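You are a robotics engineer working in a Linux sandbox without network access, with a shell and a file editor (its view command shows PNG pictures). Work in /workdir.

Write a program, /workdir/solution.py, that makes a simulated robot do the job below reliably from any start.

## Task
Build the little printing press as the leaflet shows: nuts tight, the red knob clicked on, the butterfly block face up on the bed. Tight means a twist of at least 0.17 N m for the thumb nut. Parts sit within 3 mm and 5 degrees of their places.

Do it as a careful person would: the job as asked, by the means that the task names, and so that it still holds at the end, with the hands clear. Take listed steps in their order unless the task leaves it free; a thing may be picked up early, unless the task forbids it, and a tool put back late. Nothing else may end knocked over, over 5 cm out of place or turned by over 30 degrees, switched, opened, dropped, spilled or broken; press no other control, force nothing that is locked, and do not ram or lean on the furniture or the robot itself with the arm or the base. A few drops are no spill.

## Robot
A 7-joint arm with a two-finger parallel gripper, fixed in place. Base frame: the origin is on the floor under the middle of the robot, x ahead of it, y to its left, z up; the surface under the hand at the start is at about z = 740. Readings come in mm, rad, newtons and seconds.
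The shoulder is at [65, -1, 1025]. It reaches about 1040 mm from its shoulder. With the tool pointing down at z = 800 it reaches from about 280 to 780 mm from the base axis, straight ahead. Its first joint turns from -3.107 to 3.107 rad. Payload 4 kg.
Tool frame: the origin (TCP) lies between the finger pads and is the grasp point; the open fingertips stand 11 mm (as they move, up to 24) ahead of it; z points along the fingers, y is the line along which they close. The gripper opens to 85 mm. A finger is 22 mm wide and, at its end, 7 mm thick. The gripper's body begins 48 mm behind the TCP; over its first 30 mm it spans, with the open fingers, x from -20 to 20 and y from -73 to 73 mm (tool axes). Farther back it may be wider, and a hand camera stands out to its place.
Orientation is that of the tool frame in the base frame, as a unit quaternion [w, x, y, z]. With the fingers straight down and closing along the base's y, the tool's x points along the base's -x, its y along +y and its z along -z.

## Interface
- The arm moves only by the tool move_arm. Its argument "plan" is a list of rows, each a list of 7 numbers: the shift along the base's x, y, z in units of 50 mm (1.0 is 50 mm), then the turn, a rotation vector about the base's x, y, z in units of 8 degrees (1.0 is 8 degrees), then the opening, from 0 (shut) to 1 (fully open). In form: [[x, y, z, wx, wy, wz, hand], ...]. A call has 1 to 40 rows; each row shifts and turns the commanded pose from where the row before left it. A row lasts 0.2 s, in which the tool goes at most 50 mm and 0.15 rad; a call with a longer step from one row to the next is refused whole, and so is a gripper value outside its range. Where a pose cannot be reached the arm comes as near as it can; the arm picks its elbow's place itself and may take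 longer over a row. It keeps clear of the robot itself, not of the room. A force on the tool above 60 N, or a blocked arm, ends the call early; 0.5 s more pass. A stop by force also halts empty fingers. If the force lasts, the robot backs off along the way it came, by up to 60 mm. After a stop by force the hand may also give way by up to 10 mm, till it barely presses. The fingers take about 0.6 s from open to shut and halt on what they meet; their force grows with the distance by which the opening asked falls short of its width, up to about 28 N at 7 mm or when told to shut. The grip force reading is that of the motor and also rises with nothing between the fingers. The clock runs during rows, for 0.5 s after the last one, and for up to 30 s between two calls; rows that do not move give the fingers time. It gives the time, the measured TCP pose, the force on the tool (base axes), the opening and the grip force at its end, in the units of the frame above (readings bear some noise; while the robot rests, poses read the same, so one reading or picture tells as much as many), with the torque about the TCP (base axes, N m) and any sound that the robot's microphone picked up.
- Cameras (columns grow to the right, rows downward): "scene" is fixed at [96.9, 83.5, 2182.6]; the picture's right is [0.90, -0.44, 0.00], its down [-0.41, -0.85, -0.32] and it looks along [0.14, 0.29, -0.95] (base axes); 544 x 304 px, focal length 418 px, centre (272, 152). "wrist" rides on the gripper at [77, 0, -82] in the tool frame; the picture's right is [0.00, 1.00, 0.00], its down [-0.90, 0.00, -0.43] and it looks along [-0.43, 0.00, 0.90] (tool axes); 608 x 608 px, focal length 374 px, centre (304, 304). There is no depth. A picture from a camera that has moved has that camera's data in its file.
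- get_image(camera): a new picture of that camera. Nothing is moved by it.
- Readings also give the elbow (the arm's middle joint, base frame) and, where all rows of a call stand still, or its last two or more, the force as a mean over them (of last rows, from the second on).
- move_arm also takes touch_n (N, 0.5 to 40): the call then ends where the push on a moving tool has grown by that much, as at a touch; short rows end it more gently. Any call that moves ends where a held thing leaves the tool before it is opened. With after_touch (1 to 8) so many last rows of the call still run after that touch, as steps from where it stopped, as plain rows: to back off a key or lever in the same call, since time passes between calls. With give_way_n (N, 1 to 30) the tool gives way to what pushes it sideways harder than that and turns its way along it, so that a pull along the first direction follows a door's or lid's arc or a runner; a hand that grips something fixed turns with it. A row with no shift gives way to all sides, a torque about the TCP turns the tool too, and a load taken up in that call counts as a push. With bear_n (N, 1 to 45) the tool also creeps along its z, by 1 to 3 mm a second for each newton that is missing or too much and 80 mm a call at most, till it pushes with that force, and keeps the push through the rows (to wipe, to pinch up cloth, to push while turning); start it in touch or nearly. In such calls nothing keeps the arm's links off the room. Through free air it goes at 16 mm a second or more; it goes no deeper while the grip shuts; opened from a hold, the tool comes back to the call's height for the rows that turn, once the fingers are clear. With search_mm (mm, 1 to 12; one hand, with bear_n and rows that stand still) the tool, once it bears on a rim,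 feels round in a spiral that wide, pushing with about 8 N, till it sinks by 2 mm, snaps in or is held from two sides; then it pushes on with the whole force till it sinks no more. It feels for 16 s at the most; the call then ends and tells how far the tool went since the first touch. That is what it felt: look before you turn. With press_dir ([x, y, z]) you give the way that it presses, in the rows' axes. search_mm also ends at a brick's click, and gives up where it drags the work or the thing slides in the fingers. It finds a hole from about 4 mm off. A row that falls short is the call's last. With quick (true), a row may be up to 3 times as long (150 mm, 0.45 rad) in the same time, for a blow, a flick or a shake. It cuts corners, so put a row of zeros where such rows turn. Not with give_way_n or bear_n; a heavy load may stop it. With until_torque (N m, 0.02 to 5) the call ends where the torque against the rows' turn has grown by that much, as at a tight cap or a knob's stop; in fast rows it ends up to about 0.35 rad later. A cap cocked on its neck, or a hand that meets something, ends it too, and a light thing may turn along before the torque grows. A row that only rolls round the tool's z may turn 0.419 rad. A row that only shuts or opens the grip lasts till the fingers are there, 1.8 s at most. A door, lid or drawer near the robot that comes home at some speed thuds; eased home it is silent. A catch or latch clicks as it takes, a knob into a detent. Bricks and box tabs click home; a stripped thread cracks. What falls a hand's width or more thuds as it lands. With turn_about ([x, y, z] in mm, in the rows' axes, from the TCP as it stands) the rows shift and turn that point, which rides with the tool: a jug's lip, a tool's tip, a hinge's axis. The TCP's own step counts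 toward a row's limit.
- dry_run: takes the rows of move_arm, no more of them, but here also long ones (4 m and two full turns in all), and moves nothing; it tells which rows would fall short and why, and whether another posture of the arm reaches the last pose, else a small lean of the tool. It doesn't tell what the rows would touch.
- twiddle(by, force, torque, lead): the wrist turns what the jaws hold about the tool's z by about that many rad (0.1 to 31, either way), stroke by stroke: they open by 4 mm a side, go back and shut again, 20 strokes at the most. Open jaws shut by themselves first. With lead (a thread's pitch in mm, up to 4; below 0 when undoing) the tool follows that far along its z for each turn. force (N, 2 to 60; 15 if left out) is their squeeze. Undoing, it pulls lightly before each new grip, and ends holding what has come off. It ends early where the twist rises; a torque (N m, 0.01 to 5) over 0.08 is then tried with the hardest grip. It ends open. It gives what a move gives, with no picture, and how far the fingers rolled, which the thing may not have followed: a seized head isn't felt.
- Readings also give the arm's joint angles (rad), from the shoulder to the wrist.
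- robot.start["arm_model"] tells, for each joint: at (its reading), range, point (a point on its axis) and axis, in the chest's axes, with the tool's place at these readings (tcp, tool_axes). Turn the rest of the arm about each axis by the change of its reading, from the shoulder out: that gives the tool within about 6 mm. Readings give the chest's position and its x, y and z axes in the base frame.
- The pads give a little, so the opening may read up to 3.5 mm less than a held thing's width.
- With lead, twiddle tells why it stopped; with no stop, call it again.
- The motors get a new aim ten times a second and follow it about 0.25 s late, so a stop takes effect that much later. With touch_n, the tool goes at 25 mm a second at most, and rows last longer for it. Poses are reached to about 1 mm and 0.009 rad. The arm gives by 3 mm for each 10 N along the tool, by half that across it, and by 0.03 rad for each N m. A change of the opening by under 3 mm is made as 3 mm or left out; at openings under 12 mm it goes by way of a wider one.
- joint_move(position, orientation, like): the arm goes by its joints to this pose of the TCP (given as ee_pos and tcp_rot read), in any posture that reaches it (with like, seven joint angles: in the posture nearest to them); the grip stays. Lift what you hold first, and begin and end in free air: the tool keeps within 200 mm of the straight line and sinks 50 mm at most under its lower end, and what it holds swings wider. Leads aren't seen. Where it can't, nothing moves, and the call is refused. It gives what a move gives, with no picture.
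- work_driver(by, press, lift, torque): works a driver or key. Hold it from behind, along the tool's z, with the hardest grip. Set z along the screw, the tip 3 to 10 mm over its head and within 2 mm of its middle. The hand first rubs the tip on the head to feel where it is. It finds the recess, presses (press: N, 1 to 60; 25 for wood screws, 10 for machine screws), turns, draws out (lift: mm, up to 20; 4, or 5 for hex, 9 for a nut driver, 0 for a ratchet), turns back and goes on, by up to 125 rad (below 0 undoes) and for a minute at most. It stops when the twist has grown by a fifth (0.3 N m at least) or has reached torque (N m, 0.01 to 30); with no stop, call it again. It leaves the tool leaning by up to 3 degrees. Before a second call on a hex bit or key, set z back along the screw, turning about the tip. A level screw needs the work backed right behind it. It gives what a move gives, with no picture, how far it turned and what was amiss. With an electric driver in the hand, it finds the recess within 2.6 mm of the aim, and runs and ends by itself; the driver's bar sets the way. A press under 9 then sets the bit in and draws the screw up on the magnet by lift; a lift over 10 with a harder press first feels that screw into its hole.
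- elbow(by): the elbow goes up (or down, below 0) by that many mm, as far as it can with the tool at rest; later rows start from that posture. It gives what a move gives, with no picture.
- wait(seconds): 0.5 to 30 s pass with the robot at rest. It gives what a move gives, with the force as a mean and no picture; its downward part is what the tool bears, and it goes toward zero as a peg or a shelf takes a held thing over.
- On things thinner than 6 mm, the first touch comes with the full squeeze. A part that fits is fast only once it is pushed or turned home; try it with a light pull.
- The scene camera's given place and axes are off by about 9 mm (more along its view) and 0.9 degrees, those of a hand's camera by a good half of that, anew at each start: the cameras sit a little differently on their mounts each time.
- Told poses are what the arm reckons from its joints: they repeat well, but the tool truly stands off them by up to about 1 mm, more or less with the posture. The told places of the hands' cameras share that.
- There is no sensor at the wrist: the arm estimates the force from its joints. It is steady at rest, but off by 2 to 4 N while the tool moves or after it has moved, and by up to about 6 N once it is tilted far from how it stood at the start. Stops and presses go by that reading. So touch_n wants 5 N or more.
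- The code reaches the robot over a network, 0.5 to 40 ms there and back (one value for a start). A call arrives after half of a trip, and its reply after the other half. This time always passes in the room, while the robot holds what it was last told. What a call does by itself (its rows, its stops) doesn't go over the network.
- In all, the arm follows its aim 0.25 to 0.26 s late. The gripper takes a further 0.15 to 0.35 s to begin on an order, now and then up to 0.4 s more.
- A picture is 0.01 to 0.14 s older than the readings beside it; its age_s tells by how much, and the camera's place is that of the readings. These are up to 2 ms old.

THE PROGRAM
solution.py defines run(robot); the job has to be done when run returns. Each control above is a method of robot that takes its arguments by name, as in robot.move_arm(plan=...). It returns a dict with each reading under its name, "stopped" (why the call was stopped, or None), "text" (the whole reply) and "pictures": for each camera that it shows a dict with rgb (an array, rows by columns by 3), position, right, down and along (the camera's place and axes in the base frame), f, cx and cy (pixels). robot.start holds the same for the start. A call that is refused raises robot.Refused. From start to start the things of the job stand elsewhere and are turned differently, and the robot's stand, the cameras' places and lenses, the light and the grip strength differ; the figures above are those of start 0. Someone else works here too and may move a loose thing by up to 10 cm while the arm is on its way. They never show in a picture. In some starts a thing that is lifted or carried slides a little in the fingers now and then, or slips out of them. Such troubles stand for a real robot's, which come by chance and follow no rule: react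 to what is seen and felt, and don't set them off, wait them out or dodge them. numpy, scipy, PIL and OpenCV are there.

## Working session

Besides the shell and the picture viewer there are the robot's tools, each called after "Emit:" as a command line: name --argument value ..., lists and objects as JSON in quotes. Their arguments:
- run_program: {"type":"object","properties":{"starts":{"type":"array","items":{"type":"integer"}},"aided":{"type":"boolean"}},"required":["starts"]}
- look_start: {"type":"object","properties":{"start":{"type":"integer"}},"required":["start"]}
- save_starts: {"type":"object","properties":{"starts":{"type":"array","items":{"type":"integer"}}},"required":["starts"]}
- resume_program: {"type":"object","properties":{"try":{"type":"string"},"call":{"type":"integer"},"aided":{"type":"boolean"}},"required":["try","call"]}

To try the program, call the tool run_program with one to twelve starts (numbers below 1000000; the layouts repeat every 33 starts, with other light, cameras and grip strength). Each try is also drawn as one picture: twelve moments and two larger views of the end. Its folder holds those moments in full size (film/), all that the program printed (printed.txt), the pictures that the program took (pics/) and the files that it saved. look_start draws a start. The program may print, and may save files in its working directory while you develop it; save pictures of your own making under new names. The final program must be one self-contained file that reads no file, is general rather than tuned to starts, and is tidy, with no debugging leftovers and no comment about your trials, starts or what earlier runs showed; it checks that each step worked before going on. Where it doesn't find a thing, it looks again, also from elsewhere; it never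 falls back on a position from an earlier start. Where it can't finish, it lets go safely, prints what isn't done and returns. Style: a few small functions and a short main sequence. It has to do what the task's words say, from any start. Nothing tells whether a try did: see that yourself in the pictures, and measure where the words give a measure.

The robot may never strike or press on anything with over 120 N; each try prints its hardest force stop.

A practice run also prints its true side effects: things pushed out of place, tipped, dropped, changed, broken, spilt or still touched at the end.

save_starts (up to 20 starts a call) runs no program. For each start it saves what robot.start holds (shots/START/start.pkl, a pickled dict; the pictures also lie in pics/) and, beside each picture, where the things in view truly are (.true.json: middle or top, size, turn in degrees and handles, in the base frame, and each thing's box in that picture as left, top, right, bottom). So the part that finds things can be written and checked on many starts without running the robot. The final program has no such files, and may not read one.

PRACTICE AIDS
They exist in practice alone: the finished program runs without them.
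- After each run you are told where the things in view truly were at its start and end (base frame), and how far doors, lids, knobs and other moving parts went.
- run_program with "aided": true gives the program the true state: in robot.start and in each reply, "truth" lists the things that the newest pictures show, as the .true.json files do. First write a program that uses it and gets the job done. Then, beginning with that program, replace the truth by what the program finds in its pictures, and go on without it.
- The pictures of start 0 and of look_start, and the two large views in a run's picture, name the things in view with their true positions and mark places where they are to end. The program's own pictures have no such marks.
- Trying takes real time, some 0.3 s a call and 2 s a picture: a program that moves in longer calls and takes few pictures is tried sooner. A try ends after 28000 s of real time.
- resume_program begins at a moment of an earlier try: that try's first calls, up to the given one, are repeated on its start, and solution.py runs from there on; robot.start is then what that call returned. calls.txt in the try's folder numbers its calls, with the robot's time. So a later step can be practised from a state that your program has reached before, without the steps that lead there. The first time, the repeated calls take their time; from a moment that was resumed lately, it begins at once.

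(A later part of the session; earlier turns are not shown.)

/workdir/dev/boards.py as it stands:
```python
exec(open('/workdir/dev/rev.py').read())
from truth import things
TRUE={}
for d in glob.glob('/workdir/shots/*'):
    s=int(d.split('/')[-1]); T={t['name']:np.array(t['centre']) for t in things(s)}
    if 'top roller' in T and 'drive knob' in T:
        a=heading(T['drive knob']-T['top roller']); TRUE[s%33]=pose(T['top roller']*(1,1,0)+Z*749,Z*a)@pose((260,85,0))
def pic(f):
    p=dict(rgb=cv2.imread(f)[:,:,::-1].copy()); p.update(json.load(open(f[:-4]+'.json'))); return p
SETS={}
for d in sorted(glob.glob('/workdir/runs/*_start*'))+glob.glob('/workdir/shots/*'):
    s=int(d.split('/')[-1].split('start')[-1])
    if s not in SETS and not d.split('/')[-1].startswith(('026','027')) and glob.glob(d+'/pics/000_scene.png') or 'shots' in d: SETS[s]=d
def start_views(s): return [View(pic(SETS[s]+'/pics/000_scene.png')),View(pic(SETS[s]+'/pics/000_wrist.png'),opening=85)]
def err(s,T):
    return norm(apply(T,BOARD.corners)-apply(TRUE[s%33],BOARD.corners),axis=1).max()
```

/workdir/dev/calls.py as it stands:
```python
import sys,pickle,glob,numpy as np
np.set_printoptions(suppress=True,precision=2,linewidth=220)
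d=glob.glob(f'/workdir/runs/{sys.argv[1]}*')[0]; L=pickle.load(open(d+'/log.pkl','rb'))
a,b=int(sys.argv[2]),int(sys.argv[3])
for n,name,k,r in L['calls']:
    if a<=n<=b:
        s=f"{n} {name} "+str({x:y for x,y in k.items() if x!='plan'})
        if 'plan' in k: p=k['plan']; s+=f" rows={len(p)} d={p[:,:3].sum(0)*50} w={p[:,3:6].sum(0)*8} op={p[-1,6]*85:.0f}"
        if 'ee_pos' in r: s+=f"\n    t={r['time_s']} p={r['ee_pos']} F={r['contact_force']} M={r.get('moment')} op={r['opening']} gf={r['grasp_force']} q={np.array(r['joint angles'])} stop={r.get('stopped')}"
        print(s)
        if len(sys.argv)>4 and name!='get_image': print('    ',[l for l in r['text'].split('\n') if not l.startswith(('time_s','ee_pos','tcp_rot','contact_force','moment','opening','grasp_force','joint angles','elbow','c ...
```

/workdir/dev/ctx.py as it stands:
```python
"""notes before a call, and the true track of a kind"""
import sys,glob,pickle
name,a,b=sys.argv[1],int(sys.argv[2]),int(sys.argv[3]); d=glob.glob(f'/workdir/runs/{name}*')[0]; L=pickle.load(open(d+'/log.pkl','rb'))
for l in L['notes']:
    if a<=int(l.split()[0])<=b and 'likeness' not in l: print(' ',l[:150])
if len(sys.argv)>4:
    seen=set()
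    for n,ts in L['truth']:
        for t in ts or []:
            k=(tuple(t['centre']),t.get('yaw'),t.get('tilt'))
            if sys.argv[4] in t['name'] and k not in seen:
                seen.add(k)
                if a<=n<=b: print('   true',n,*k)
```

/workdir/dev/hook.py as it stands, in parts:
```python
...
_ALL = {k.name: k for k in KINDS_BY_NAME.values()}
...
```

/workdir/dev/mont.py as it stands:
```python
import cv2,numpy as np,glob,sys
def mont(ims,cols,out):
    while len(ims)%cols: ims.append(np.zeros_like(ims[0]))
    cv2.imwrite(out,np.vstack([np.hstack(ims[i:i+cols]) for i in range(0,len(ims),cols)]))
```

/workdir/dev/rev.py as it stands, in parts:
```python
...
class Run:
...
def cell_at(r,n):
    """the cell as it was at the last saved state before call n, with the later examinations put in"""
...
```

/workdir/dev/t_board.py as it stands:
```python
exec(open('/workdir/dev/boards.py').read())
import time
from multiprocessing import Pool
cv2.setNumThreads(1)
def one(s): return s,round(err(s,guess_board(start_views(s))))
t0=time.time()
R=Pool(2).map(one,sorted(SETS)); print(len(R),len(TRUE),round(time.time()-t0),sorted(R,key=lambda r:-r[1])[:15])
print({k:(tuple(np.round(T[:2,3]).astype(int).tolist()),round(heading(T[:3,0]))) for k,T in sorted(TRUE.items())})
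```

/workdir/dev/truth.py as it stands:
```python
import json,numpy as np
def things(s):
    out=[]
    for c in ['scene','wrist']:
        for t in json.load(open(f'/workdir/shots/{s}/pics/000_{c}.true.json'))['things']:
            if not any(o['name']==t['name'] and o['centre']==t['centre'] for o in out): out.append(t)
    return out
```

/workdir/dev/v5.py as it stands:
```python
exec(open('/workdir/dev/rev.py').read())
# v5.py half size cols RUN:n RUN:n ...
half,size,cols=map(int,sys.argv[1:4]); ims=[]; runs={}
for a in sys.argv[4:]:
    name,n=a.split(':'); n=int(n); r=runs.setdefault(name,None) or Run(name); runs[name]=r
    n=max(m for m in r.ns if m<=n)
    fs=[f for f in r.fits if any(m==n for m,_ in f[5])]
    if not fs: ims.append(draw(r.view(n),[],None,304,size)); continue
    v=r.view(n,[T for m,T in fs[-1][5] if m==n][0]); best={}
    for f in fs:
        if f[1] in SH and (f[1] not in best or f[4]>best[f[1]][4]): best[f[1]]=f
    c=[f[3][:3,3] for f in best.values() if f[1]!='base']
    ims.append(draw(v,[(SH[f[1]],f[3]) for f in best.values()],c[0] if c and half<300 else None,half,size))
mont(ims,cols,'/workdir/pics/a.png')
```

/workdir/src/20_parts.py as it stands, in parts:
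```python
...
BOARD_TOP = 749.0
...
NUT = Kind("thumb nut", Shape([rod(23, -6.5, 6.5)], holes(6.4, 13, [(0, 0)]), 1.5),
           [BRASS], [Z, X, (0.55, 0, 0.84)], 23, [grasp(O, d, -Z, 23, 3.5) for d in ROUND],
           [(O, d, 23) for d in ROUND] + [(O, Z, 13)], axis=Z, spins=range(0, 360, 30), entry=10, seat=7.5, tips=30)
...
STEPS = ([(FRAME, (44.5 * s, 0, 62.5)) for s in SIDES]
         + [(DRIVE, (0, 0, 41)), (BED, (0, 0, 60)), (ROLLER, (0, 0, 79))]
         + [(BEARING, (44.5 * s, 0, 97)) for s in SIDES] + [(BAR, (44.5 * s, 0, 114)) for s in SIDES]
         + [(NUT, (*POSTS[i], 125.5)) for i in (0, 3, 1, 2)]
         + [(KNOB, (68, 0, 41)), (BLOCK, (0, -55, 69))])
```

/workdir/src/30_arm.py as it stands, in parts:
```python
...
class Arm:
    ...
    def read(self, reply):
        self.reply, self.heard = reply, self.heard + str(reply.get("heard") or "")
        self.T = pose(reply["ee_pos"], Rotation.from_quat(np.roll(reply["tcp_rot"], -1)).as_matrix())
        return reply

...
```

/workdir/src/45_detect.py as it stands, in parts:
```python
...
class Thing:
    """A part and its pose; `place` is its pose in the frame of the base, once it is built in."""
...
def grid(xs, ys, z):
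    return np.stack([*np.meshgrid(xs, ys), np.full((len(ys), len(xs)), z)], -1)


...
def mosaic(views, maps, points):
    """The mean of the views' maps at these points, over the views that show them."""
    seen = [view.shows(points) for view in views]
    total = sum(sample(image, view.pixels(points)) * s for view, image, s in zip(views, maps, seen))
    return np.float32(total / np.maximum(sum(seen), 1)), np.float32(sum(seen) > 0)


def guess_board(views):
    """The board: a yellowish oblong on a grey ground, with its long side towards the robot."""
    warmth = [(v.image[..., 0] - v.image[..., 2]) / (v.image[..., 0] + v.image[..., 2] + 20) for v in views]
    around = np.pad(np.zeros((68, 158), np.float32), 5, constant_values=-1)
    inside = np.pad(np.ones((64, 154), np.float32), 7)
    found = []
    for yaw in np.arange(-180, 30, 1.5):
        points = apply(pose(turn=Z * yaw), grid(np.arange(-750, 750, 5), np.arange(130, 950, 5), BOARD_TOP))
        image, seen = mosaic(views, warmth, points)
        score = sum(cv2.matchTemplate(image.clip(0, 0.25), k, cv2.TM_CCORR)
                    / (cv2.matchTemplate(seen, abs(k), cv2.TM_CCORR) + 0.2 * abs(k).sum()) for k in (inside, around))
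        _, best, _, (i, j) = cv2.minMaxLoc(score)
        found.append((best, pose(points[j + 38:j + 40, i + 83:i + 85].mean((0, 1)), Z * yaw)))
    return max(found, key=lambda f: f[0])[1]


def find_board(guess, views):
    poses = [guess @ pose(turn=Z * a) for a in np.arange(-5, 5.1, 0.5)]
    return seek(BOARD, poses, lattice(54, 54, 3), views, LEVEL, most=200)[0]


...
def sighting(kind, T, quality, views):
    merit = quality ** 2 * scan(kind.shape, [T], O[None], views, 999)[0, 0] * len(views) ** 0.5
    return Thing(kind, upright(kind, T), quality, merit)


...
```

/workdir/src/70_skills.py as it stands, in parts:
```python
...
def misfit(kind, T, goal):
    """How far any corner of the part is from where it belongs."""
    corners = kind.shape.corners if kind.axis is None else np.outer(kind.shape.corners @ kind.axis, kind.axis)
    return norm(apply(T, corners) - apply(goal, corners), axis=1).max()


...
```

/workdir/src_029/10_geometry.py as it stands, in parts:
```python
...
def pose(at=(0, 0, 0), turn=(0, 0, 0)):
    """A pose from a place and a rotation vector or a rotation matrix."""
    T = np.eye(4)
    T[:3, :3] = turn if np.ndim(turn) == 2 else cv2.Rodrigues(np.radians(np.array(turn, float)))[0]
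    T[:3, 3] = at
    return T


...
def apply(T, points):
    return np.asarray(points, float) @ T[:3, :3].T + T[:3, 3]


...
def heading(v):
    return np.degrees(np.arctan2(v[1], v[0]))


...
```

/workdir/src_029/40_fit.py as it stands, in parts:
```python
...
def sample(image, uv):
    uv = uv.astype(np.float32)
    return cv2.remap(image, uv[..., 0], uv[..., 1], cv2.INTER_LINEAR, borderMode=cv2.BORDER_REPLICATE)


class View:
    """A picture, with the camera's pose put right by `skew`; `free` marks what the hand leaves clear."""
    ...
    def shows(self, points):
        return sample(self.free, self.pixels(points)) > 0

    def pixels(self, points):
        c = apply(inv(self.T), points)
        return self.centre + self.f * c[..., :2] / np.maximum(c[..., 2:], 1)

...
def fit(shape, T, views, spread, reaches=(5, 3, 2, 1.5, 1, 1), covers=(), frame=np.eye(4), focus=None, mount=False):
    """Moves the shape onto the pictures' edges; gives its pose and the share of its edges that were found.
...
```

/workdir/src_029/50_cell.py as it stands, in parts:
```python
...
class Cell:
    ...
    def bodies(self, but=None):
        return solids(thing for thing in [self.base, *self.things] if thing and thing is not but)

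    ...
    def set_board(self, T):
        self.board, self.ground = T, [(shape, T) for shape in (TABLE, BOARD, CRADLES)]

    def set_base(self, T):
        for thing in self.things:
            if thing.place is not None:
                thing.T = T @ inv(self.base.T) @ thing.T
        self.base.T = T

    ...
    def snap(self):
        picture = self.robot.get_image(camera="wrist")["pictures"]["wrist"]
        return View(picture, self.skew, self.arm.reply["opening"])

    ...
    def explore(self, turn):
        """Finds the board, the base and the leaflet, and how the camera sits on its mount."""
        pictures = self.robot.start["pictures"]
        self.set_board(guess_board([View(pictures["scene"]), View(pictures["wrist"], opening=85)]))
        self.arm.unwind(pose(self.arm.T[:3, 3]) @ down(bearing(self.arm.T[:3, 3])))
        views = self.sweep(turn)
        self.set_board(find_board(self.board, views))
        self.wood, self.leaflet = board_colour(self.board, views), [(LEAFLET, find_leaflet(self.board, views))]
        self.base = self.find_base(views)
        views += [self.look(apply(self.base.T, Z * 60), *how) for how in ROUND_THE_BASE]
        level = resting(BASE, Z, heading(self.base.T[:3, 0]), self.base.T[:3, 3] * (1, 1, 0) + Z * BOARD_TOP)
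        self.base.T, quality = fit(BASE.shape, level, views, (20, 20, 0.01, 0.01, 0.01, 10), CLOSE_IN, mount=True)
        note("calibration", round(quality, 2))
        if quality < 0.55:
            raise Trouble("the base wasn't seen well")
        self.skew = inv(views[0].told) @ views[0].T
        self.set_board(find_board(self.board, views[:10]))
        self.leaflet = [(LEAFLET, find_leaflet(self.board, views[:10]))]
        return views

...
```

```bash
cd /workdir && cat > dev/t_board2.py <<'E'
exec(open('/workdir/dev/boards.py').read())
import time
from multiprocessing import Pool
cv2.setNumThreads(1)
def maps(v,mode):
    r,g,b=np.log(v.image+10).transpose(2,0,1); w=r-b
    pts=grid(np.arange(200,800,10),np.arange(-300,800,10),BOARD_TOP); ok=v.shows(pts)
    grey=np.percentile(sample(w,v.pixels(pts))[ok],20); w=w-grey
    if mode==0: return w.clip(0,.35)
    if mode==1: return np.float32(np.interp(w,(0.08,0.25,0.7,0.9),(0,1,1,0)))
    if mode==2: return np.float32(np.interp(w,(0.1,0.3,0.6,0.8),(0,1,1,0.3)))
def score(views,mode):
    around = np.pad(np.zeros((35, 80), np.float32), 2, constant_values=1)
    inside = np.pad(np.ones((31, 76), np.float32), 4)
    M=[maps(v,mode) for v in views]; out=[]
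    for yaw in np.arange(-180,30,3):
        points = apply(pose(turn=Z * yaw), grid(np.arange(-750, 750, 10), np.arange(130, 950, 10), BOARD_TOP)); sc=0
        for v,m in zip(views,M):
            image,seen=mosaic([v],[m],points)
            (a,fa),(b,fb)=[[cv2.matchTemplate(x,k/k.sum(),cv2.TM_CCORR) for x in (image,seen)] for k in (inside,around)]
            sc=sc+(a*fb-b*fa)/(fa+fb+.05)
        out.append((yaw,sc,points[19:19+sc.shape[0],42:42+sc.shape[1]]))
    return out
def one(s):
    vs=start_views(s); res=[]; T=TRUE[s%33]
    for mode in range(3):
        out=score(vs,mode); good=bad=-9
        for yaw,sc,p in out:
            near=(norm(p-T[:3,3],axis=2)<120)&(abs(yaw-heading(T[:3,0]))<13)
            good=max(good,sc[near].max(initial=-9)); bad=max(bad,sc[(norm(p-T[:3,3],axis=2)>200)|(abs(yaw-heading(T[:3,0]))>25)].max())
        res.append(round(float(bad/good),2))
    return s,res
t0=time.time()
R=Pool(2).map(one,sorted(SETS)); print(round(time.time()-t0))
for m in range(3): print(m,np.median([r[1][m] for r in R]),[(s,r[m]) for s,r in sorted(R,key=lambda r:-r[1][m])[:10]])
E
OMP_NUM_THREADS=1 timeout 570 python dev/t_board2.py
```

```text
304
0 0.65 [(1002, 0.9), (1036, 0.85), (1037, 0.82), (1099, 0.81), (0, 0.8), (273, 0.8), (213, 0.79), (305, 0.79), (1064, 0.79), (1098, 0.79)]
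1 0.63 [(1002, 0.81), (1036, 0.81), (297, 0.77), (1037, 0.77), (1098, 0.77), (0, 0.76), (105, 0.75), (273, 0.75), (301, 0.75), (305, 0.75)]
2 0.64 [(1002, 0.81), (0, 0.8), (1036, 0.8), (1098, 0.79), (273, 0.78), (1035, 0.78), (1037, 0.78), (105, 0.77), (301, 0.77), (305, 0.77)]
```

```bash
cd /workdir && python - <<'E'
s=open('src/45_detect.py').read()
a=s.index('def guess_board('); b=s.index('def find_board(')
s=s[:a]+'''def woodiness(view):
    """How much each pixel looks like pale wood, counted from the grey of the table."""
    warmth = np.log((view.image[..., 0] + 10) / (view.image[..., 2] + 10))
    table = grid(np.arange(200, 800, 10), np.arange(-300, 800, 10), BOARD_TOP)
    grey = np.percentile(np.r_[0, sample(warmth, view.pixels(table))[view.shows(table)]], 20)
    return np.float32(np.interp(warmth - grey, (0.08, 0.25, 0.7, 0.9), (0, 1, 1, 0)))


def guess_board(views):
    """The board: a wooden oblong on a grey ground, with its long side towards the robot."""
    inside = np.pad(np.ones((31, 76), np.float32), 4)
    around = np.pad(np.zeros((35, 80), np.float32), 2, constant_values=1)
    maps, found = [woodiness(view) for view in views], []
    for yaw in np.arange(-180, 30, 1.5):
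        points, score = apply(pose(turn=Z * yaw), grid(np.arange(-750, 750, 10), np.arange(130, 950, 10), BOARD_TOP)), 0
        for view, image in zip(views, maps):
            wood, seen, rim, rim_seen = (cv2.matchTemplate(m, k / k.sum(), cv2.TM_CCORR)
                                         for k in (inside, around) for m in mosaic([view], [image], points))
            score += (wood * rim_seen - rim * seen) / (seen + rim_seen + 0.05)
        _, best, _, (i, j) = cv2.minMaxLoc(score)
        found.append((best, pose(points[j + 19, i + 41:i + 43].mean(0), Z * yaw)))
    return max(found, key=lambda f: f[0])[1]


'''+s[b:]
open('src/45_detect.py','w').write(s)
s=open('src/50_cell.py').read()
s=s.replace('''        pictures = self.robot.start["pictures"]
        self.set_board(guess_board([View(pictures["scene"]), View(pictures["wrist"], opening=85)]))
''','''        scene = self.robot.get_image(camera="scene")["pictures"]["scene"]
        self.set_board(guess_board([View(scene), self.snap()]))
''')
open('src/50_cell.py','w').write(s)
E
OMP_NUM_THREADS=1 timeout 570 python dev/t_board.py | head -1
```

```text
217 33 221 [(20, 48), (194, 45), (26, 35), (1058, 35), (6, 34), (117, 33), (280, 33), (304, 33), (24, 31), (183, 31), (22, 30), (126, 30), (1003, 30), (1050, 30), (213, 29)]
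```

```bash
cd /workdir && for s in 297 298 299 300 301 302 303 304 306; do echo == $s; grep -E "DROP|TROUBLE|drag" runs/031_start$s/notes.txt | grep -v " dropped" | cut -c1-90 | awk '{k=$0; sub(/^[0-9]+ t[0-9]+ /,"",k); if(k!=p) print; else printf "+"; p=k}'; done
```

```text
== 297
49 t131 DROP side frame [-101.   58.  240.]
173 t384 DROP bed [-109.   38.  174.]
278 t575 TROUBLE bearing block the bearing block is no longer where it was
314 t650 TROUBLE bearing block stopped in row 1: the held thing left the tool; the command
353 t729 DROP bearing block [ 45.   0. 186.]
380 t800 TROUBLE bearing block the bearing block is no longer where it was
++== 298
115 t273 DROP side frame [ 88. -14. 240.]
205 t484 drag bed [48. 13.  0.] 0
212 t494 TROUBLE bed the bed is no longer where it was
691 t2026 DROP butterfly block [ 76. -26. 175.]
== 299
216 t441 DROP bearing block [102. -15. 186.]
301 t607 TROUBLE bridge bar the bridge bar is no longer where it was
337 t677 TROUBLE bridge bar the bridge bar can't be taken
+442 t883 TROUBLE bridge bar stopped in row 12: the held thing left the tool; the commanded
480 t943 DROP bridge bar [ 80.  24. 176.]
665 t1634 DROP thumb nut [-44.  25. 176.]
706 t1701 TROUBLE thumb nut the arm didn't get to its aim
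== 300
161 t326 TROUBLE bearing block the bearing block is no longer where it was
255 t488 DROP bridge bar [ 63.  98. 176.]
433 t952 DROP thumb nut [ 90.  87. 176.]
476 t1021 TROUBLE thumb nut the thumb nut doesn't go into its place
546 t1156 TROUBLE thumb nut stopped in row 4: the held thing left the tool; the commanded 
587 t1220 TROUBLE thumb nut the thumb nut doesn't go into its place
721 t1624 DROP thumb nut [-90.  85. 176.]
762 t1686 TROUBLE thumb nut the thumb nut doesn't go into its place
900 t2105 DROP thumb nut [ -6.  12. 176.]
937 t2164 TROUBLE thumb nut the thumb nut doesn't go into its place
== 301
109 t250 TROUBLE bed stopped in row 1: the force on the tool passed its limit at 60 N (the
222 t446 DROP bearing block [ 44.  -0. 186.]
253 t519 TROUBLE bearing block the bearing block is no longer where it was
+++== 302
246 t486 DROP bearing block [116.   5. 187.]
367 t718 TROUBLE bridge bar stopped in row 5: the held thing left the tool; the commanded 
404 t799 TROUBLE bridge bar stopped in row 10: the held thing left the tool; the commanded
526 t1308 TROUBLE thumb nut the fingers lost a thumb nut
583 t1512 TROUBLE thumb nut stopped in row 8: the held thing left the tool; the commanded 
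626 t1597 TROUBLE thumb nut the thumb nut doesn't go into its place
== 303
327 t656 TROUBLE thumb nut stopped in row 3: the held thing left the tool; the commanded p
475 t1240 DROP thumb nut [-101.    8.  177.]
506 t1308 TROUBLE thumb nut the thumb nut is no longer where it was
+++== 304
46 t133 TROUBLE side frame stopped in row 1: the held thing left the tool; the commanded p
81 t209 DROP side frame [ 60. -67. 240.]
161 t390 DROP side frame [ 32. -12. 239.]
340 t738 TROUBLE bearing block stopped in row 7: the held thing left the tool; the command
372 t802 TROUBLE bearing block the bearing block is no longer where it was
487 t996 DROP thumb nut [-45. -25. 176.]
528 t1067 TROUBLE thumb nut the arm didn't get to its aim
++== 306
194 t397 DROP bearing block [  7. -35. 186.]
220 t486 drag bearing block [ -0. -50.   0.] 0
228 t499 TROUBLE bearing block the bearing block is no longer where it was
394 t799 DROP thumb nut [-113.  -18.  175.]
```

```bash
cd /workdir && python dev/ctx.py 031_start301 96 112 "press bed" | cut -c1-200; python dev/calls.py 031_start301 102 110 | cut -c1-220; echo ==302; python dev/ctx.py 031_start302 505 530 | cut -c1-170; python dev/ctx.py 031_start302 583 655 "thumb nut"| cut -c1-150 | grep -v -E "levelled|base "
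```

```text
  99 t233 base 0.82 [-0.1  0.1 -0. ]
  99 t233 SEATED drive roller [ 0.3  0.7 -0.1 -0.  -0.  -0.3] 0.73 1.1
  103 t239 examine bed bed 0.81 387 [-0.4  0.2  0.2] 1
  103 t239 levelled 1 0.81 0.8
  106 t246 last look 0.71 [ 0.  -0.2  0.  -0.   0.  -0.2]
  109 t250 TROUBLE bed stopped in row 1: the force on the tool passed its limit at 60 N (the readings are from after the stop); the commanded pose is no
   true 108 (262.0, 491.0, 753.0) -42.0 0
   true 109 (272.0, 487.0, 753.0) -44.0 0
102 move_arm {} rows=16 d=[-34.89  14.54   0.18] w=[ -0.03   0.02 100.02] op=85
    t=239.2 p=[219.3, 429.6, 1004.6] F=[0.7, -0.2, 0.7] M=[0.08, 0.11, 0.1] op=85.3 gf=0.2 q=[ 0.74  0.5  -0.75  1.49  0.35  1.3   0.52] stop=None
103 get_image {'camera': 'wrist'}
104 move_arm {} rows=10 d=[ 48.82  19.02 -81.76] w=[ -9.1    1.81 -70.  ] op=72
    t=243.1 p=[267.9, 449.6, 922.1] F=[0.2, 0.2, 2.4] M=[0.13, -0.01, 0.21] op=72.4 gf=0.0 q=[ 0.89  0.69 -0.41  1.35  0.21  1.29 -0.48] stop=None
105 move_arm {} rows=11 d=[   0.04   -0.22 -106.7 ] w=[0.06 0.02 0.  ] op=72
    t=245.9 p=[268.0, 448.5, 815.1] F=[0.0, 0.4, 2.6] M=[-0.04, 0.01, 0.3] op=72.4 gf=0.1 q=[ 0.9   0.82 -0.37  1.48  0.26  1.03 -0.5 ] stop=None
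106 get_image {'camera': 'wrist'}
107 move_arm {} rows=1 d=[-0.13 -0.6  -2.69] w=[ 0.03  0.01 -0.19] op=72
    t=246.8 p=[268.1, 448.5, 813.0] F=[0.2, 0.6, 2.4] M=[-0.05, 0.06, 0.32] op=72.4 gf=0.1 q=[ 0.9   0.82 -0.36  1.48  0.26  1.02 -0.5 ] stop=None
108 move_arm {'touch_n': 8} rows=2 d=[ -4.    -4.27 -41.59] w=[0. 0. 0.] op=72
    t=249.0 p=[263.4, 444.4, 773.2] F=[-1.4, -0.6, 7.3] M=[0.25, 0.02, 0.37] op=72.8 gf=1.1 q=[ 0.91  0.87 -0.35  1.53  0.27  0.92 -0.52] stop=None
109 move_arm {} rows=3 d=[0. 0. 0.] w=[0. 0. 0.] op=0
    t=250.1 p=[265.7, 446.5, 781.9] F=[-1.1, -0.1, 1.6] M=[0.05, -0.16, 0.19] op=0.0 gf=26.2 q=[ 0.9   0.85 -0.35  1.54  0.27  0.91 -0.52] stop=stopped in row 1: the force on the tool passed its limit at 60 N (the readin
110 move_arm {} rows=4 d=[  0.     0.   141.28] w=[ 0. -0.  0.] op=0
    t=251.6 p=[265.3, 446.7, 923.2] F=[0.5, 1.8, 1.9] M=[-0.19, 0.1, 0.16] op=0.0 gf=27.0 q=[ 0.88  0.66 -0.4   1.4   0.19  1.24 -0.47] stop=None
==302
  510 t1156 held  0.65 [-0.2 -0.  -0. ] 0.65 [-0.5  0.3 -0.6]
  510 t1156 base 0.7 [-0.3  0.3 -0.1]
  512 t1159 insert thumb nut 0 9.6 [ 0.6  1.3  9.6 -0.1  0.   0. ] [-0.6, -1.4, 2.7] 
  513 t1160 press 0.0
  515 t1171 insert thumb nut 1 4.9 [-0.7 -1.1  4.9  1.4 -0.4 -0.2] [0.2, -0.5, 1.0] 
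  519 t1176 base 0.72 [0.9 0.2 0. ]
  519 t1176 SEATED thumb nut [-0.8  2.   0.3  0.1 -0.7  0. ] 0.68 2.2
  521 t1178 base 0.78 [-0.6 -0.2  0. ]
  523 t1244 twiddle 31.0 0.18 16.232 [-0.9 -0.8 -2.1]  
  526 t1308 twiddle 23.2 0.18 10.367 [ 1.4 -1.  -1.2] the arm has no room for the st 
  526 t1308 TROUBLE thumb nut the fingers lost a thumb nut
  583 t1512 TROUBLE thumb nut stopped in row 8: the held thing left the tool; the commanded pose is now the measured one
  603 t1538 found 15
  610 t1571 examine thumb nut thumb nut 0.62 48 [-0.1  0.3  1. ] 1
  614 t1580 last look 0.69 [-0.3  0.5  0.   0.   0.  -0. ]
  621 t1592 held  0.64 [-0.9 -0.  -0. ] 0.70 [ 0.4 -1.8  0.3]
  623 t1595 insert thumb nut 0 9.2 [ 0.  -0.5  9.2  0.  -0.1  0. ] [0.6, -0.4, 1.8] 
  624 t1595 press 3.5
  625 t1596 insert thumb nut 1 0.6 [-0.4 -0.1  0.6 -0.  -0.   0. ] [-3.2, -2.4, 2.4] 
  625 t1596 out None
  626 t1597 TROUBLE thumb nut the thumb nut doesn't go into its place
  630 t1605 held SLID 0.59 [ 0.1 -0.  -0. ] 0.82 [ 1.3 -2.1 -2.9]
  655 t1641 found 15
  655 t1641 Traceback (most recent call last):
  File "solution.py", line 1566, in run
    _run(Recorder(robot))
    ~~~~^^^^^^^^^^^^^^^^^
  File "solut
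   true 583 (462.0, 224.0, 755.0) -100.0 180
   true 617 (462.0, 224.0, 756.0) -101.0 180
   true 618 (462.0, 224.0, 782.0) -101.0 180
   true 619 (462.0, 225.0, 904.0) -101.0 180
   true 620 (278.0, 344.0, 906.0) -17.0 180
   true 622 (279.0, 344.0, 890.0) -17.0 180
   true 623 (278.0, 344.0, 884.0) -17.0 178
   true 624 (278.0, 344.0, 881.0) -17.0 178
   true 625 (278.0, 344.0, 875.0) -17.0 178
   true 626 (279.0, 344.0, 896.0) -18.0 178
   true 627 (278.0, 344.0, 904.0) -18.0 178
   true 628 (462.0, 224.0, 903.0) -101.0 178
   true 629 (462.0, 225.0, 796.0) -101.0 178
   true 631 (462.0, 225.0, 784.0) -101.0 179
   true 632 (462.0, 225.0, 755.0) -101.0 180
   true 633 (462.0, 224.0, 755.0) -101.0 180
```

```bash
cd /workdir && python - <<'E'
import pickle
L=pickle.load(open('runs/031_start302/log.pkl','rb'))
for c in L['calls'][521:528]: print(c[0],c[1],c[3].get('stopped'),c[3].get('opening'),c[3].get('joint angles'),c[3].get('ee_pos'))
E
echo ==299; python dev/ctx.py 031_start299 296 345 "bridge bar"| cut -c1-150 | grep -v -E "levelled|base "; python dev/ctx.py 031_start299 660 710 "thumb nut"| cut -c1-150 | grep -v -E "levelled|base "; echo ==304;  python dev/ctx.py 031_start304 487 580 "thumb nut"| cut -c1-150 | grep -v -E "levelled|base "
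```

```text
522 move_arm None 31.3 [1.049, 0.497, -0.218, 1.733, 0.134, 0.925, -0.124] [222.0, 414.9, 897.3]
523 twiddle None 34.3 [1.848, 0.649, 1.026, 1.777, -0.632, 1.08, -3.058] [221.2, 413.4, 895.8]
524 move_arm None 34.3 [1.22, 0.478, 0.04, 1.754, -0.033, 0.906, 0.234] [220.7, 413.5, 895.5]
525 move_arm None 34.3 [1.223, 0.482, 0.044, 1.738, -0.028, 0.925, 0.23] [222.2, 414.4, 898.0]
526 twiddle the arm has no room for the strokes 22.8 [1.894, 1.459, 2.098, 1.789, -1.344, 2.049, -3.065] [223.5, 413.2, 896.7]
527 move_arm None 22.8 [1.89, 1.421, 2.114, 1.777, -1.311, 2.056, -3.054] [224.2, 410.3, 915.1]
528 joint_move None 22.8 [0.888, 0.48, -0.422, 1.733, 0.225, 0.958, 1.847] [224.1, 410.1, 915.1]
==299
  297 t596 examine bridge bar bridge bar 0.83 313 [-0.   0.3 -0.3] 2
  297 t596 shift bridge bar 14 0 10 10
  301 t607 last look 0.09 [-22.3  16.6   0.   -0.   -0.   -3.6]
  301 t607 TROUBLE bridge bar the bridge bar is no longer where it was
  322 t637 found 15
  329 t660 examine bridge bar bridge bar 0.86 276 [-0.2  0.2 -6. ] 3
  337 t677 examine bridge bar bridge bar 0.83 263 [ 0.  -0.1 -1.2] 3
  337 t677 TROUBLE bridge bar the bridge bar can't be taken
   true 300 (647.0, 381.0, 754.0) -125.0 0
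   true 301 (640.0, 384.0, 754.0) -125.0 0
  665 t1634 DROP thumb nut [-44.  25. 176.]
  665 t1634 TROUBLE thumb nut dropped
  685 t1659 found 15
  692 t1678 examine thumb nut thumb nut 0.81 120 [0.  0.  0.9] 1
  696 t1686 last look 0.85 [-0.2 -0.5  0.  -0.   0.   0. ]
  703 t1697 held  0.78 [ 0.2 -0.   0. ] 0.79 [ 0.6 -0.6  0.5]
  704 t1698 LAG [ 0.8  0.2  3.2 -0.2 -0.1  0.3] 1
  705 t1700 LAG [ 0.8  0.   3.   0.4 -0.3 -0.2] 2
  706 t1701 LAG [ 0.9  0.2  3.  -0.   0.1 -0.3] 2
  706 t1701 TROUBLE thumb nut the arm didn't get to its aim
  707 t1702 LAG [-2.4 -0.3 -9.3 -0.3  0.5  0.1] 0
  708 t1703 LAG [-2.2 -0.3 -9.2 -0.3  0.5  0.1] 2
   true 662 (453.0, 188.0, 781.0) -147.0 0
   true 663 (453.0, 188.0, 904.0) -147.0 0
   true 664 (503.0, 381.0, 904.0) -118.0 0
   true 665 (502.0, 381.0, 880.0) -120.0 0
   true 699 (103.0, 557.0, 756.0) 144.0 0
   true 700 (103.0, 556.0, 781.0) 144.0 0
   true 701 (102.0, 557.0, 904.0) 144.0 0
   true 702 (503.0, 381.0, 905.0) 113.0 1
   true 704 (502.0, 380.0, 893.0) 113.0 0
   true 705 (502.0, 381.0, 880.0) -121.0 0
   true 707 (500.0, 380.0, 895.0) 113.0 0
   true 709 (502.0, 380.0, 904.0) 113.0 0
   true 710 (102.0, 557.0, 904.0) 151.0 1
==304
  487 t996 DROP thumb nut [-45. -25. 176.]
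  487 t996 TROUBLE thumb nut dropped
  507 t1020 found 15
  514 t1045 examine thumb nut thumb nut 0.85 149 [-0.1 -0.2  0.8] 1
  518 t1052 last look 0.82 [-0.1  0.2  0.  -0.   0.  -0. ]
  525 t1063 held  0.83 [-0.1 -0.  -0. ] 0.85 [ 0.6 -0.9  0.2]
  526 t1065 LAG [ 0.1  0.1  3.1 -0.2 -0.1 -0.2] 1
  527 t1066 LAG [0.2 0.1 3.  0.2 0.1 0.3] 2
  528 t1067 LAG [ 0.2  0.1  3.   0.4 -0.  -0.1] 2
  528 t1067 TROUBLE thumb nut the arm didn't get to its aim
  529 t1068 LAG [ 0.  -0.3 -9.4 -0.3  0.2 -0.1] 0
  530 t1069 LAG [-0.3 -0.1 -8.6 -0.2  0.2 -0.1] 2
  534 t1076 held  0.83 [-0.2 -0.  -0. ] 0.85 [ 0.1 -0.5 -0.4]
  559 t1110 found 15
  566 t1133 examine thumb nut thumb nut 0.85 148 [ 0.3 -0.   0.5] 1
  570 t1140 last look 0.82 [ 0.  -0.1  0.  -0.   0.   0. ]
  577 t1150 held  0.83 [-0. -0.  0.] 0.83 [ 0.4 -0.6  0.3]
  578 t1152 LAG [-0.2  0.5  3.5  0.1  0.  -0.1] 1
  579 t1154 LAG [-0.2  0.5  3.5  0.2 -0.   0.1] 2
  580 t1155 LAG [-0.2  0.5  3.4  0.4 -0.2  0.2] 2
  580 t1155 TROUBLE thumb nut the arm didn't get to its aim
   true 487 (375.0, 302.0, 880.0) 161.0 0
   true 521 (635.0, 289.0, 756.0) 169.0 0
   true 522 (635.0, 289.0, 781.0) 169.0 0
   true 523 (635.0, 288.0, 904.0) 169.0 0
   true 524 (375.0, 302.0, 905.0) 173.0 0
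   true 526 (375.0, 302.0, 893.0) 173.0 0
   true 528 (375.0, 302.0, 893.0) 172.0 0
   true 529 (375.0, 302.0, 895.0) 172.0 0
   true 530 (374.0, 302.0, 895.0) 172.0 0
   true 531 (374.0, 302.0, 904.0) 172.0 0
   true 532 (635.0, 288.0, 904.0) 168.0 1
   true 533 (634.0, 289.0, 796.0) 168.0 1
   true 535 (635.0, 289.0, 785.0) 168.0 1
   true 536 (635.0, 289.0, 756.0) 168.0 1
   true 537 (635.0, 289.0, 755.0) 168.0 0
   true 574 (635.0, 289.0, 781.0) 168.0 0
   true 575 (635.0, 289.0, 904.0) 167.0 0
   true 576 (374.0, 302.0, 905.0) 172.0 0
   true 578 (374.0, 302.0, 893.0) 172.0 0
```

```bash
cd /workdir && python - <<'E'
import pickle,glob,numpy as np
R=[]
for d in sorted(glob.glob('runs/02[89]*')+glob.glob('runs/031*')):
    try: L=pickle.load(open(d+'/log.pkl','rb'))
    except Exception: continue
    C=L['calls']
    for i,c in enumerate(C):
        if c[1]=='twiddle':
            p=c[3]['ee_pos']; q=c[3]['joint angles']; q0=C[i-1][3]['joint angles']
            R.append((abs(q[2]),np.hypot(p[0]-60,p[1]),q0[2],q0[6],q[6],c[2]['by'],c[3]['fingers rolled'],c[3]['elbow'][2],c[3]['time_s']-C[i-1][3]['time_s'],int(d[-3:])))
R=np.array(R); np.set_printoptions(suppress=True,precision=2,linewidth=200)
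print(len(R),np.percentile(R[:,0],[50,90,99])); print(R[np.argsort(-R[:,0])[:12]]); print(R[5:20])
print(L['calls'][[i for i,c in enumerate(C) if c[1]=='twiddle'][0]][3]['text'][:700])
E
```

```text
384 [0.39 1.03 1.74]
[[   2.1   444.37    0.04    0.23   -3.06   23.21   10.37 1066.1    57.1   302.  ]
 [   1.94  292.97    0.18    0.06   -3.06   31.     16.93 1235.     65.9   267.  ]
 [   1.91  292.75    1.07   -0.07   -3.06   22.51   16.41 1246.2    62.9   267.  ]
 [   1.75  315.76    0.28    0.1    -3.06   31.     16.75 1286.9    65.7   300.  ]
 [   1.74  342.28    0.13    0.07   -3.06   31.     16.75 1264.     65.4   300.  ]
 [   1.74  315.18    0.1     0.04   -3.06   31.     16.75 1295.1    66.    267.  ]
 [   1.74  342.6     0.72    0.34   -3.05   31.     16.75 1268.     63.9   267.  ]
 [   1.73  342.92    0.81    0.05   -3.06   22.69   16.41 1267.     64.    267.  ]
 [   1.73  314.41    0.77   -0.03   -3.06   22.69   16.41 1301.2    64.6   300.  ]
 [   1.72  343.98    0.82    0.07   -3.06   22.69   16.41 1272.     63.9   300.  ]
 [   1.72  314.86    0.79   -0.01   -3.06   22.69   16.41 1301.9    64.2   267.  ]
 [   1.53  364.63   -0.54   -0.27   -3.06   31.     16.58 1317.9    64.5   272.  ]]
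[[   0.62  540.55   -0.35    0.27   -3.05   23.56   16.41 1335.8    63.5   264.  ]
 [   0.05  540.82   -0.3     0.3    -1.01    7.15    5.41 1351.9    29.3   264.  ]
 [   0.31  541.08   -0.41    0.55    0.18    0.7     0.3  1348.1    12.    264.  ]
 [   0.81  533.43   -0.28   -0.15   -3.06   31.     16.06 1328.     63.2   264.  ]
 [   0.78  533.47   -0.14    0.29   -3.06   23.39   16.41 1330.1    63.5   264.  ]
 [   0.12  533.38   -0.16    0.3    -1.02    6.98    5.41 1354.9    29.    264.  ]
 [   0.19  533.95   -0.36    0.54   -0.16    0.7     0.7  1355.2    13.6   264.  ]
 [   0.43  533.84   -0.44    0.66    0.63    6.      0.04 1347.     11.7   264.  ]
 [   0.29  532.5    -0.48    0.78    0.14    0.7     0.7  1350.9    13.3   264.  ]
 [   1.06  491.28    0.56    0.32   -3.06   31.     16.23 1325.1    63.    264.  ]
 [   1.04  491.77    0.1     0.25   -3.06   23.21   16.41 1326.     63.6   264.  ]
 [   0.22  491.2     0.06    0.24   -0.83    6.8     4.89 1374.9    29.2   264.  ]
 [   0.17  490.97   -0.22    0.56    0.38    0.7     0.16 1377.1    11.8   264.  ]
 [   1.53  364.63   -0.54   -0.27   -3.06   31.     16.58 1317.9    64.5   272.  ]
 [   1.5   365.3     0.54    0.1    -3.06   22.86   16.41 1324.     63.2   272.  ]]
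time_s: 933.2
ee_pos: [340.4, 388.7, 896.8]
tcp_rot: [-0.001, -0.211, 0.977, 0.005]
contact_force: [0.2, -0.4, 0.0]
mean force: [0.15, -0.36, 0.06]
moment: [0.31, 0.11, 0.11]
opening: 34.3
grasp_force: 0.2
joint angles: [1.55, 0.724, 1.028, 1.651, -0.681, 1.157, -3.061]
elbow: [73.9, 283.1, 1335.8]
chest position: [0.1, -0.0, 1024.7]
chest axes: [[1.0, 0.0, 0.0], [0.0, 1.0, 0.0], [0.0, 0.0, 1.0]]
fingers rolled: 16.232
strokes: 6
```

```bash
cd /workdir && python dev/ctx.py 031_start299 337 445 | cut -c1-130 | grep -v -E "levelled|base "; OMP_NUM_THREADS=1 python dev/v5.py 304 500 3 031_start299:297 031_start299:301 031_start299:327 031_start299:336 031_start303:506 031_start297:380
```

```text
  337 t677 examine bridge bar bridge bar 0.83 263 [ 0.  -0.1 -1.2] 3
  337 t677 TROUBLE bridge bar the bridge bar can't be taken
  358 t712 found 15
  365 t734 examine bridge bar bridge bar 0.84 266 [-0.4 -0.7 -5. ] 3
  373 t752 examine bridge bar bridge bar 0.87 293 [ 0.1 -0.3  0.4] 1
  373 t752 TROUBLE bridge bar the bridge bar can't be taken
  394 t789 found 15
  401 t810 examine bridge bar bridge bar 0.85 279 [0.  0.5 0.4] 1
  405 t820 last look 0.8 [-0.4 -0.  -0.  -0.  -0.  -0. ]
  412 t830 held  0.76 [-0.3  0.   0. ] 0.79 [ 0.3 -1.   1.4]
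  414 t834 insert bridge bar 0 7.4 [ 0.1  0.3  7.4 -0.1 -0.2  0. ] [-0.5, 4.1, 2.1] 
  415 t834 press 0.0
  417 t841 insert bridge bar 1 -1.4 [-1.1 -1.2 -1.4  1.6 -1.2 -0.1] [-0.6, 3.9, 0.5] 
  421 t845 SEATED bridge bar [-0.3  0.9 -0.1 -0.8 -0.2 -0.2] 0.85 1.2
  432 t864 examine bridge bar bridge bar 0.77 220 [-0.2 -0.  -0.5] 2
  432 t864 shift bridge bar 14 0 10 10
  436 t872 last look 0.78 [-0.1  0.1 -0.   0.  -0.  -0.1]
  442 t883 TROUBLE bridge bar stopped in row 12: the held thing left the tool; the commanded pose is now the measured one
```

View /workdir/pics/a.png

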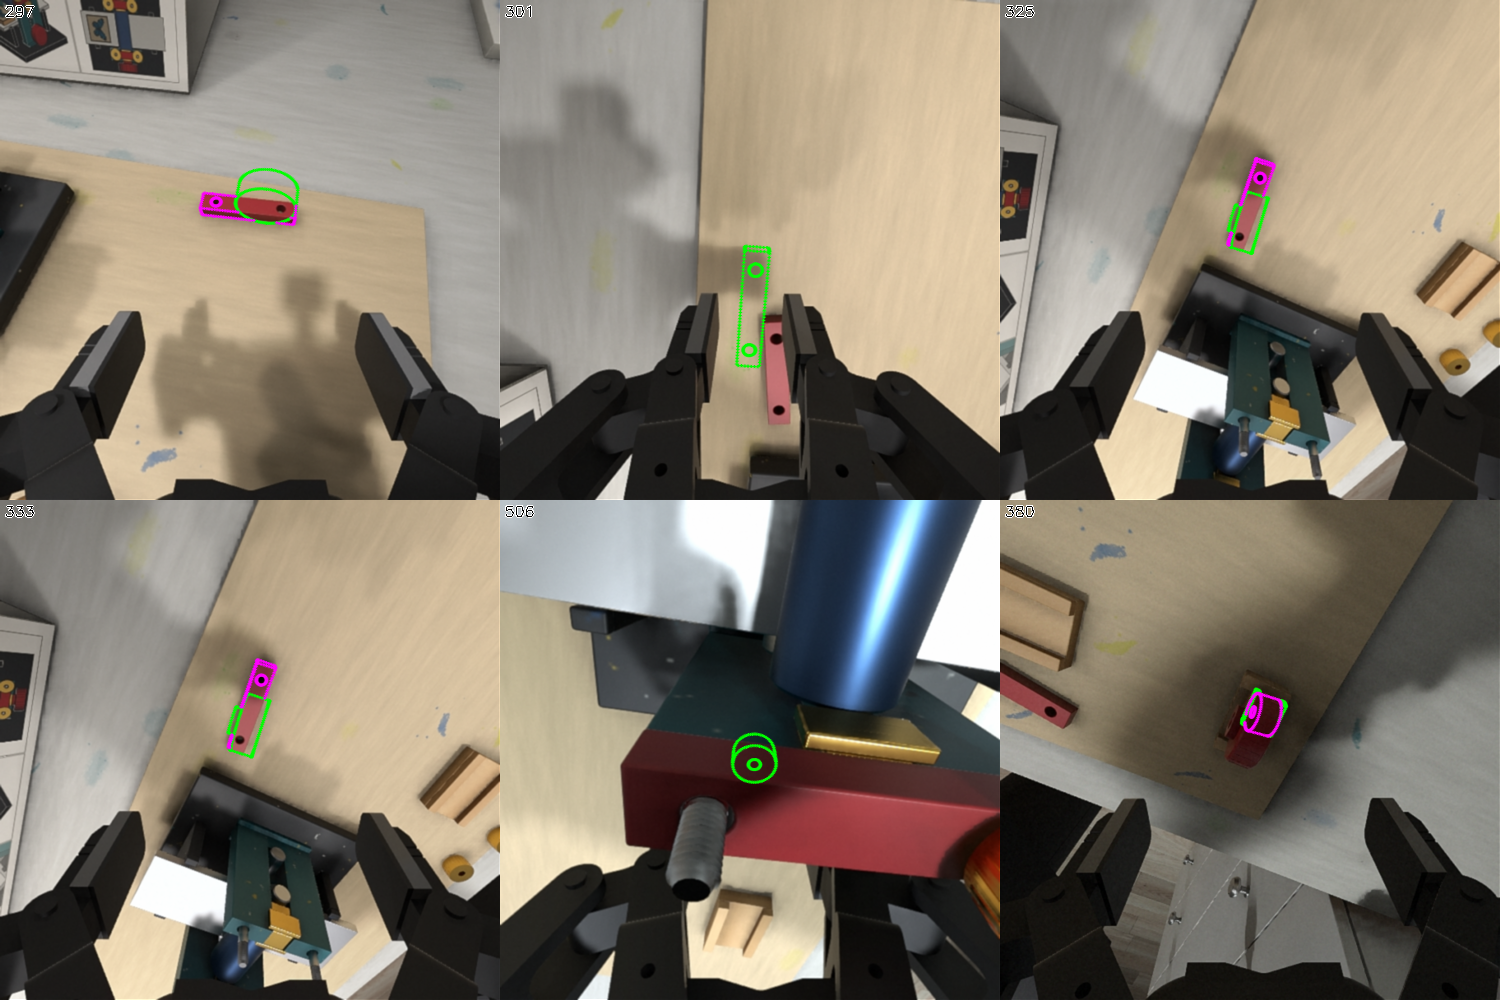

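```bash
cd /workdir && cat > dev/t_adopt.py <<'E'
exec(open('/workdir/dev/rev.py').read())
from multiprocessing import Pool
cv2.setNumThreads(1)
def one(name):
    r=Run(name); out=[]
    S=r.log['states']
    for f in r.fits:
        if f[0]!='in_place' or len(f[5])!=1: continue
        n,T=f[5][0]; v=r.view(n,T); cell=cell_at(r,n); kind=_ALL[f[1]]
        base=[g for g in r.fits if g[0]=='see_base' and g[5][0][0]==n][-1][3]; cell.set_base(base)
        step=[s for s in S if s['n']<n][-1]['step']
        cell.things=[t for t in cell.things if t.place is not None]
        t=sighting(kind,f[3],f[4],[v])
        if f[4]>0.4 and misfit(kind,f[3],f[2])<3.5: out.append((kind.name,1,f[4],t.merit))
        cell.things.append(Thing(kind,f[3]))
        if step+1<len(STEPS):
            k,at=STEPS[step+1]; best=(0,0)
            for z in range(0,1+6*(k is NUT),3):
                U=base@pose(np.add(at,Z*z)); T,q=fit(k.shape,U,[v],(2,2,.7,1.5,1.5,2),covers=cell.bodies())
                if misfit(k,T,U)<3.5: best=max(best,(q,sighting(k,T,q,[v]).merit))
            out.append((k.name,0,*best))
    return out
R=sum(Pool(2).map(one,[d.split('/')[-1] for d in sorted(glob.glob('/workdir/runs/028*')+glob.glob('/workdir/runs/029*'))]),[])
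for k in dict.fromkeys(r[0] for r in R):
    print(k,*[f"{'empty full'.split()[s]} q{np.percentile([r[2] for r in R if r[:2]==(k,s)],[0,10,50,90,100])} m{np.percentile([r[3] for r in R if r[:2]==(k,s)],[0,10,50,100]).round()}" for s in (1,0)],sep='\n    ')
E
OMP_NUM_THREADS=1 timeout 570 python dev/t_adopt.py
```

```text
side frame
    full q[0.66 0.71 0.77 0.79 0.81] m[163. 202. 245. 319.]
    empty q[0.   0.   0.   0.17 0.21] m[-4. -4.  0.  0.]
drive roller
    full q[0.66 0.72 0.83 0.89 0.89] m[  8.  77. 112. 168.]
    empty q[0.   0.17 0.23 0.26 0.35] m[-4. -2. -1.  2.]
bed
    full q[0.75 0.88 0.93 0.95 0.96] m[342. 359. 429. 454.]
    empty q[0.   0.   0.21 0.25 0.25] m[-3. -3. -1.  0.]
top roller
    full q[0.66 0.68 0.74 0.82 0.83] m[ 66.  73. 104. 175.]
    empty q[0.   0.   0.   0.16 0.2 ] m[-2. -2.  0.  0.]
bearing block
    full q[0.75 0.81 0.87 0.92 0.93] m[ 66.  76.  95. 120.]
    empty q[0.24 0.28 0.36 0.49 0.53] m[-0.  1.  3. 22.]
bridge bar
    full q[0.68 0.73 0.83 0.88 0.89] m[119. 126. 162. 226.]
    empty q[0.   0.   0.   0.46 0.54] m[ 0.  0.  0. 60.]
thumb nut
    full q[0.44 0.56 0.67 0.76 0.77] m[11. 22. 47. 72.]
    empty q[0.22 0.25 0.29 0.36 0.43] m[-1. -1. -0.  6.]
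knob
    full q[0.64 0.69 0.74 0.78 0.81] m[ 44.  63.  89. 104.]
    empty q[0.33 0.34 0.44 0.63 0.65] m[ 2.  4. 10. 40.]
butterfly block
    full q[0.73 0.77 0.8  0.84 0.84] m[192. 194. 220. 275.]
    empty q[0.   0.   0.13 0.3  0.31] m[-4. -3. -1.  0.]
```

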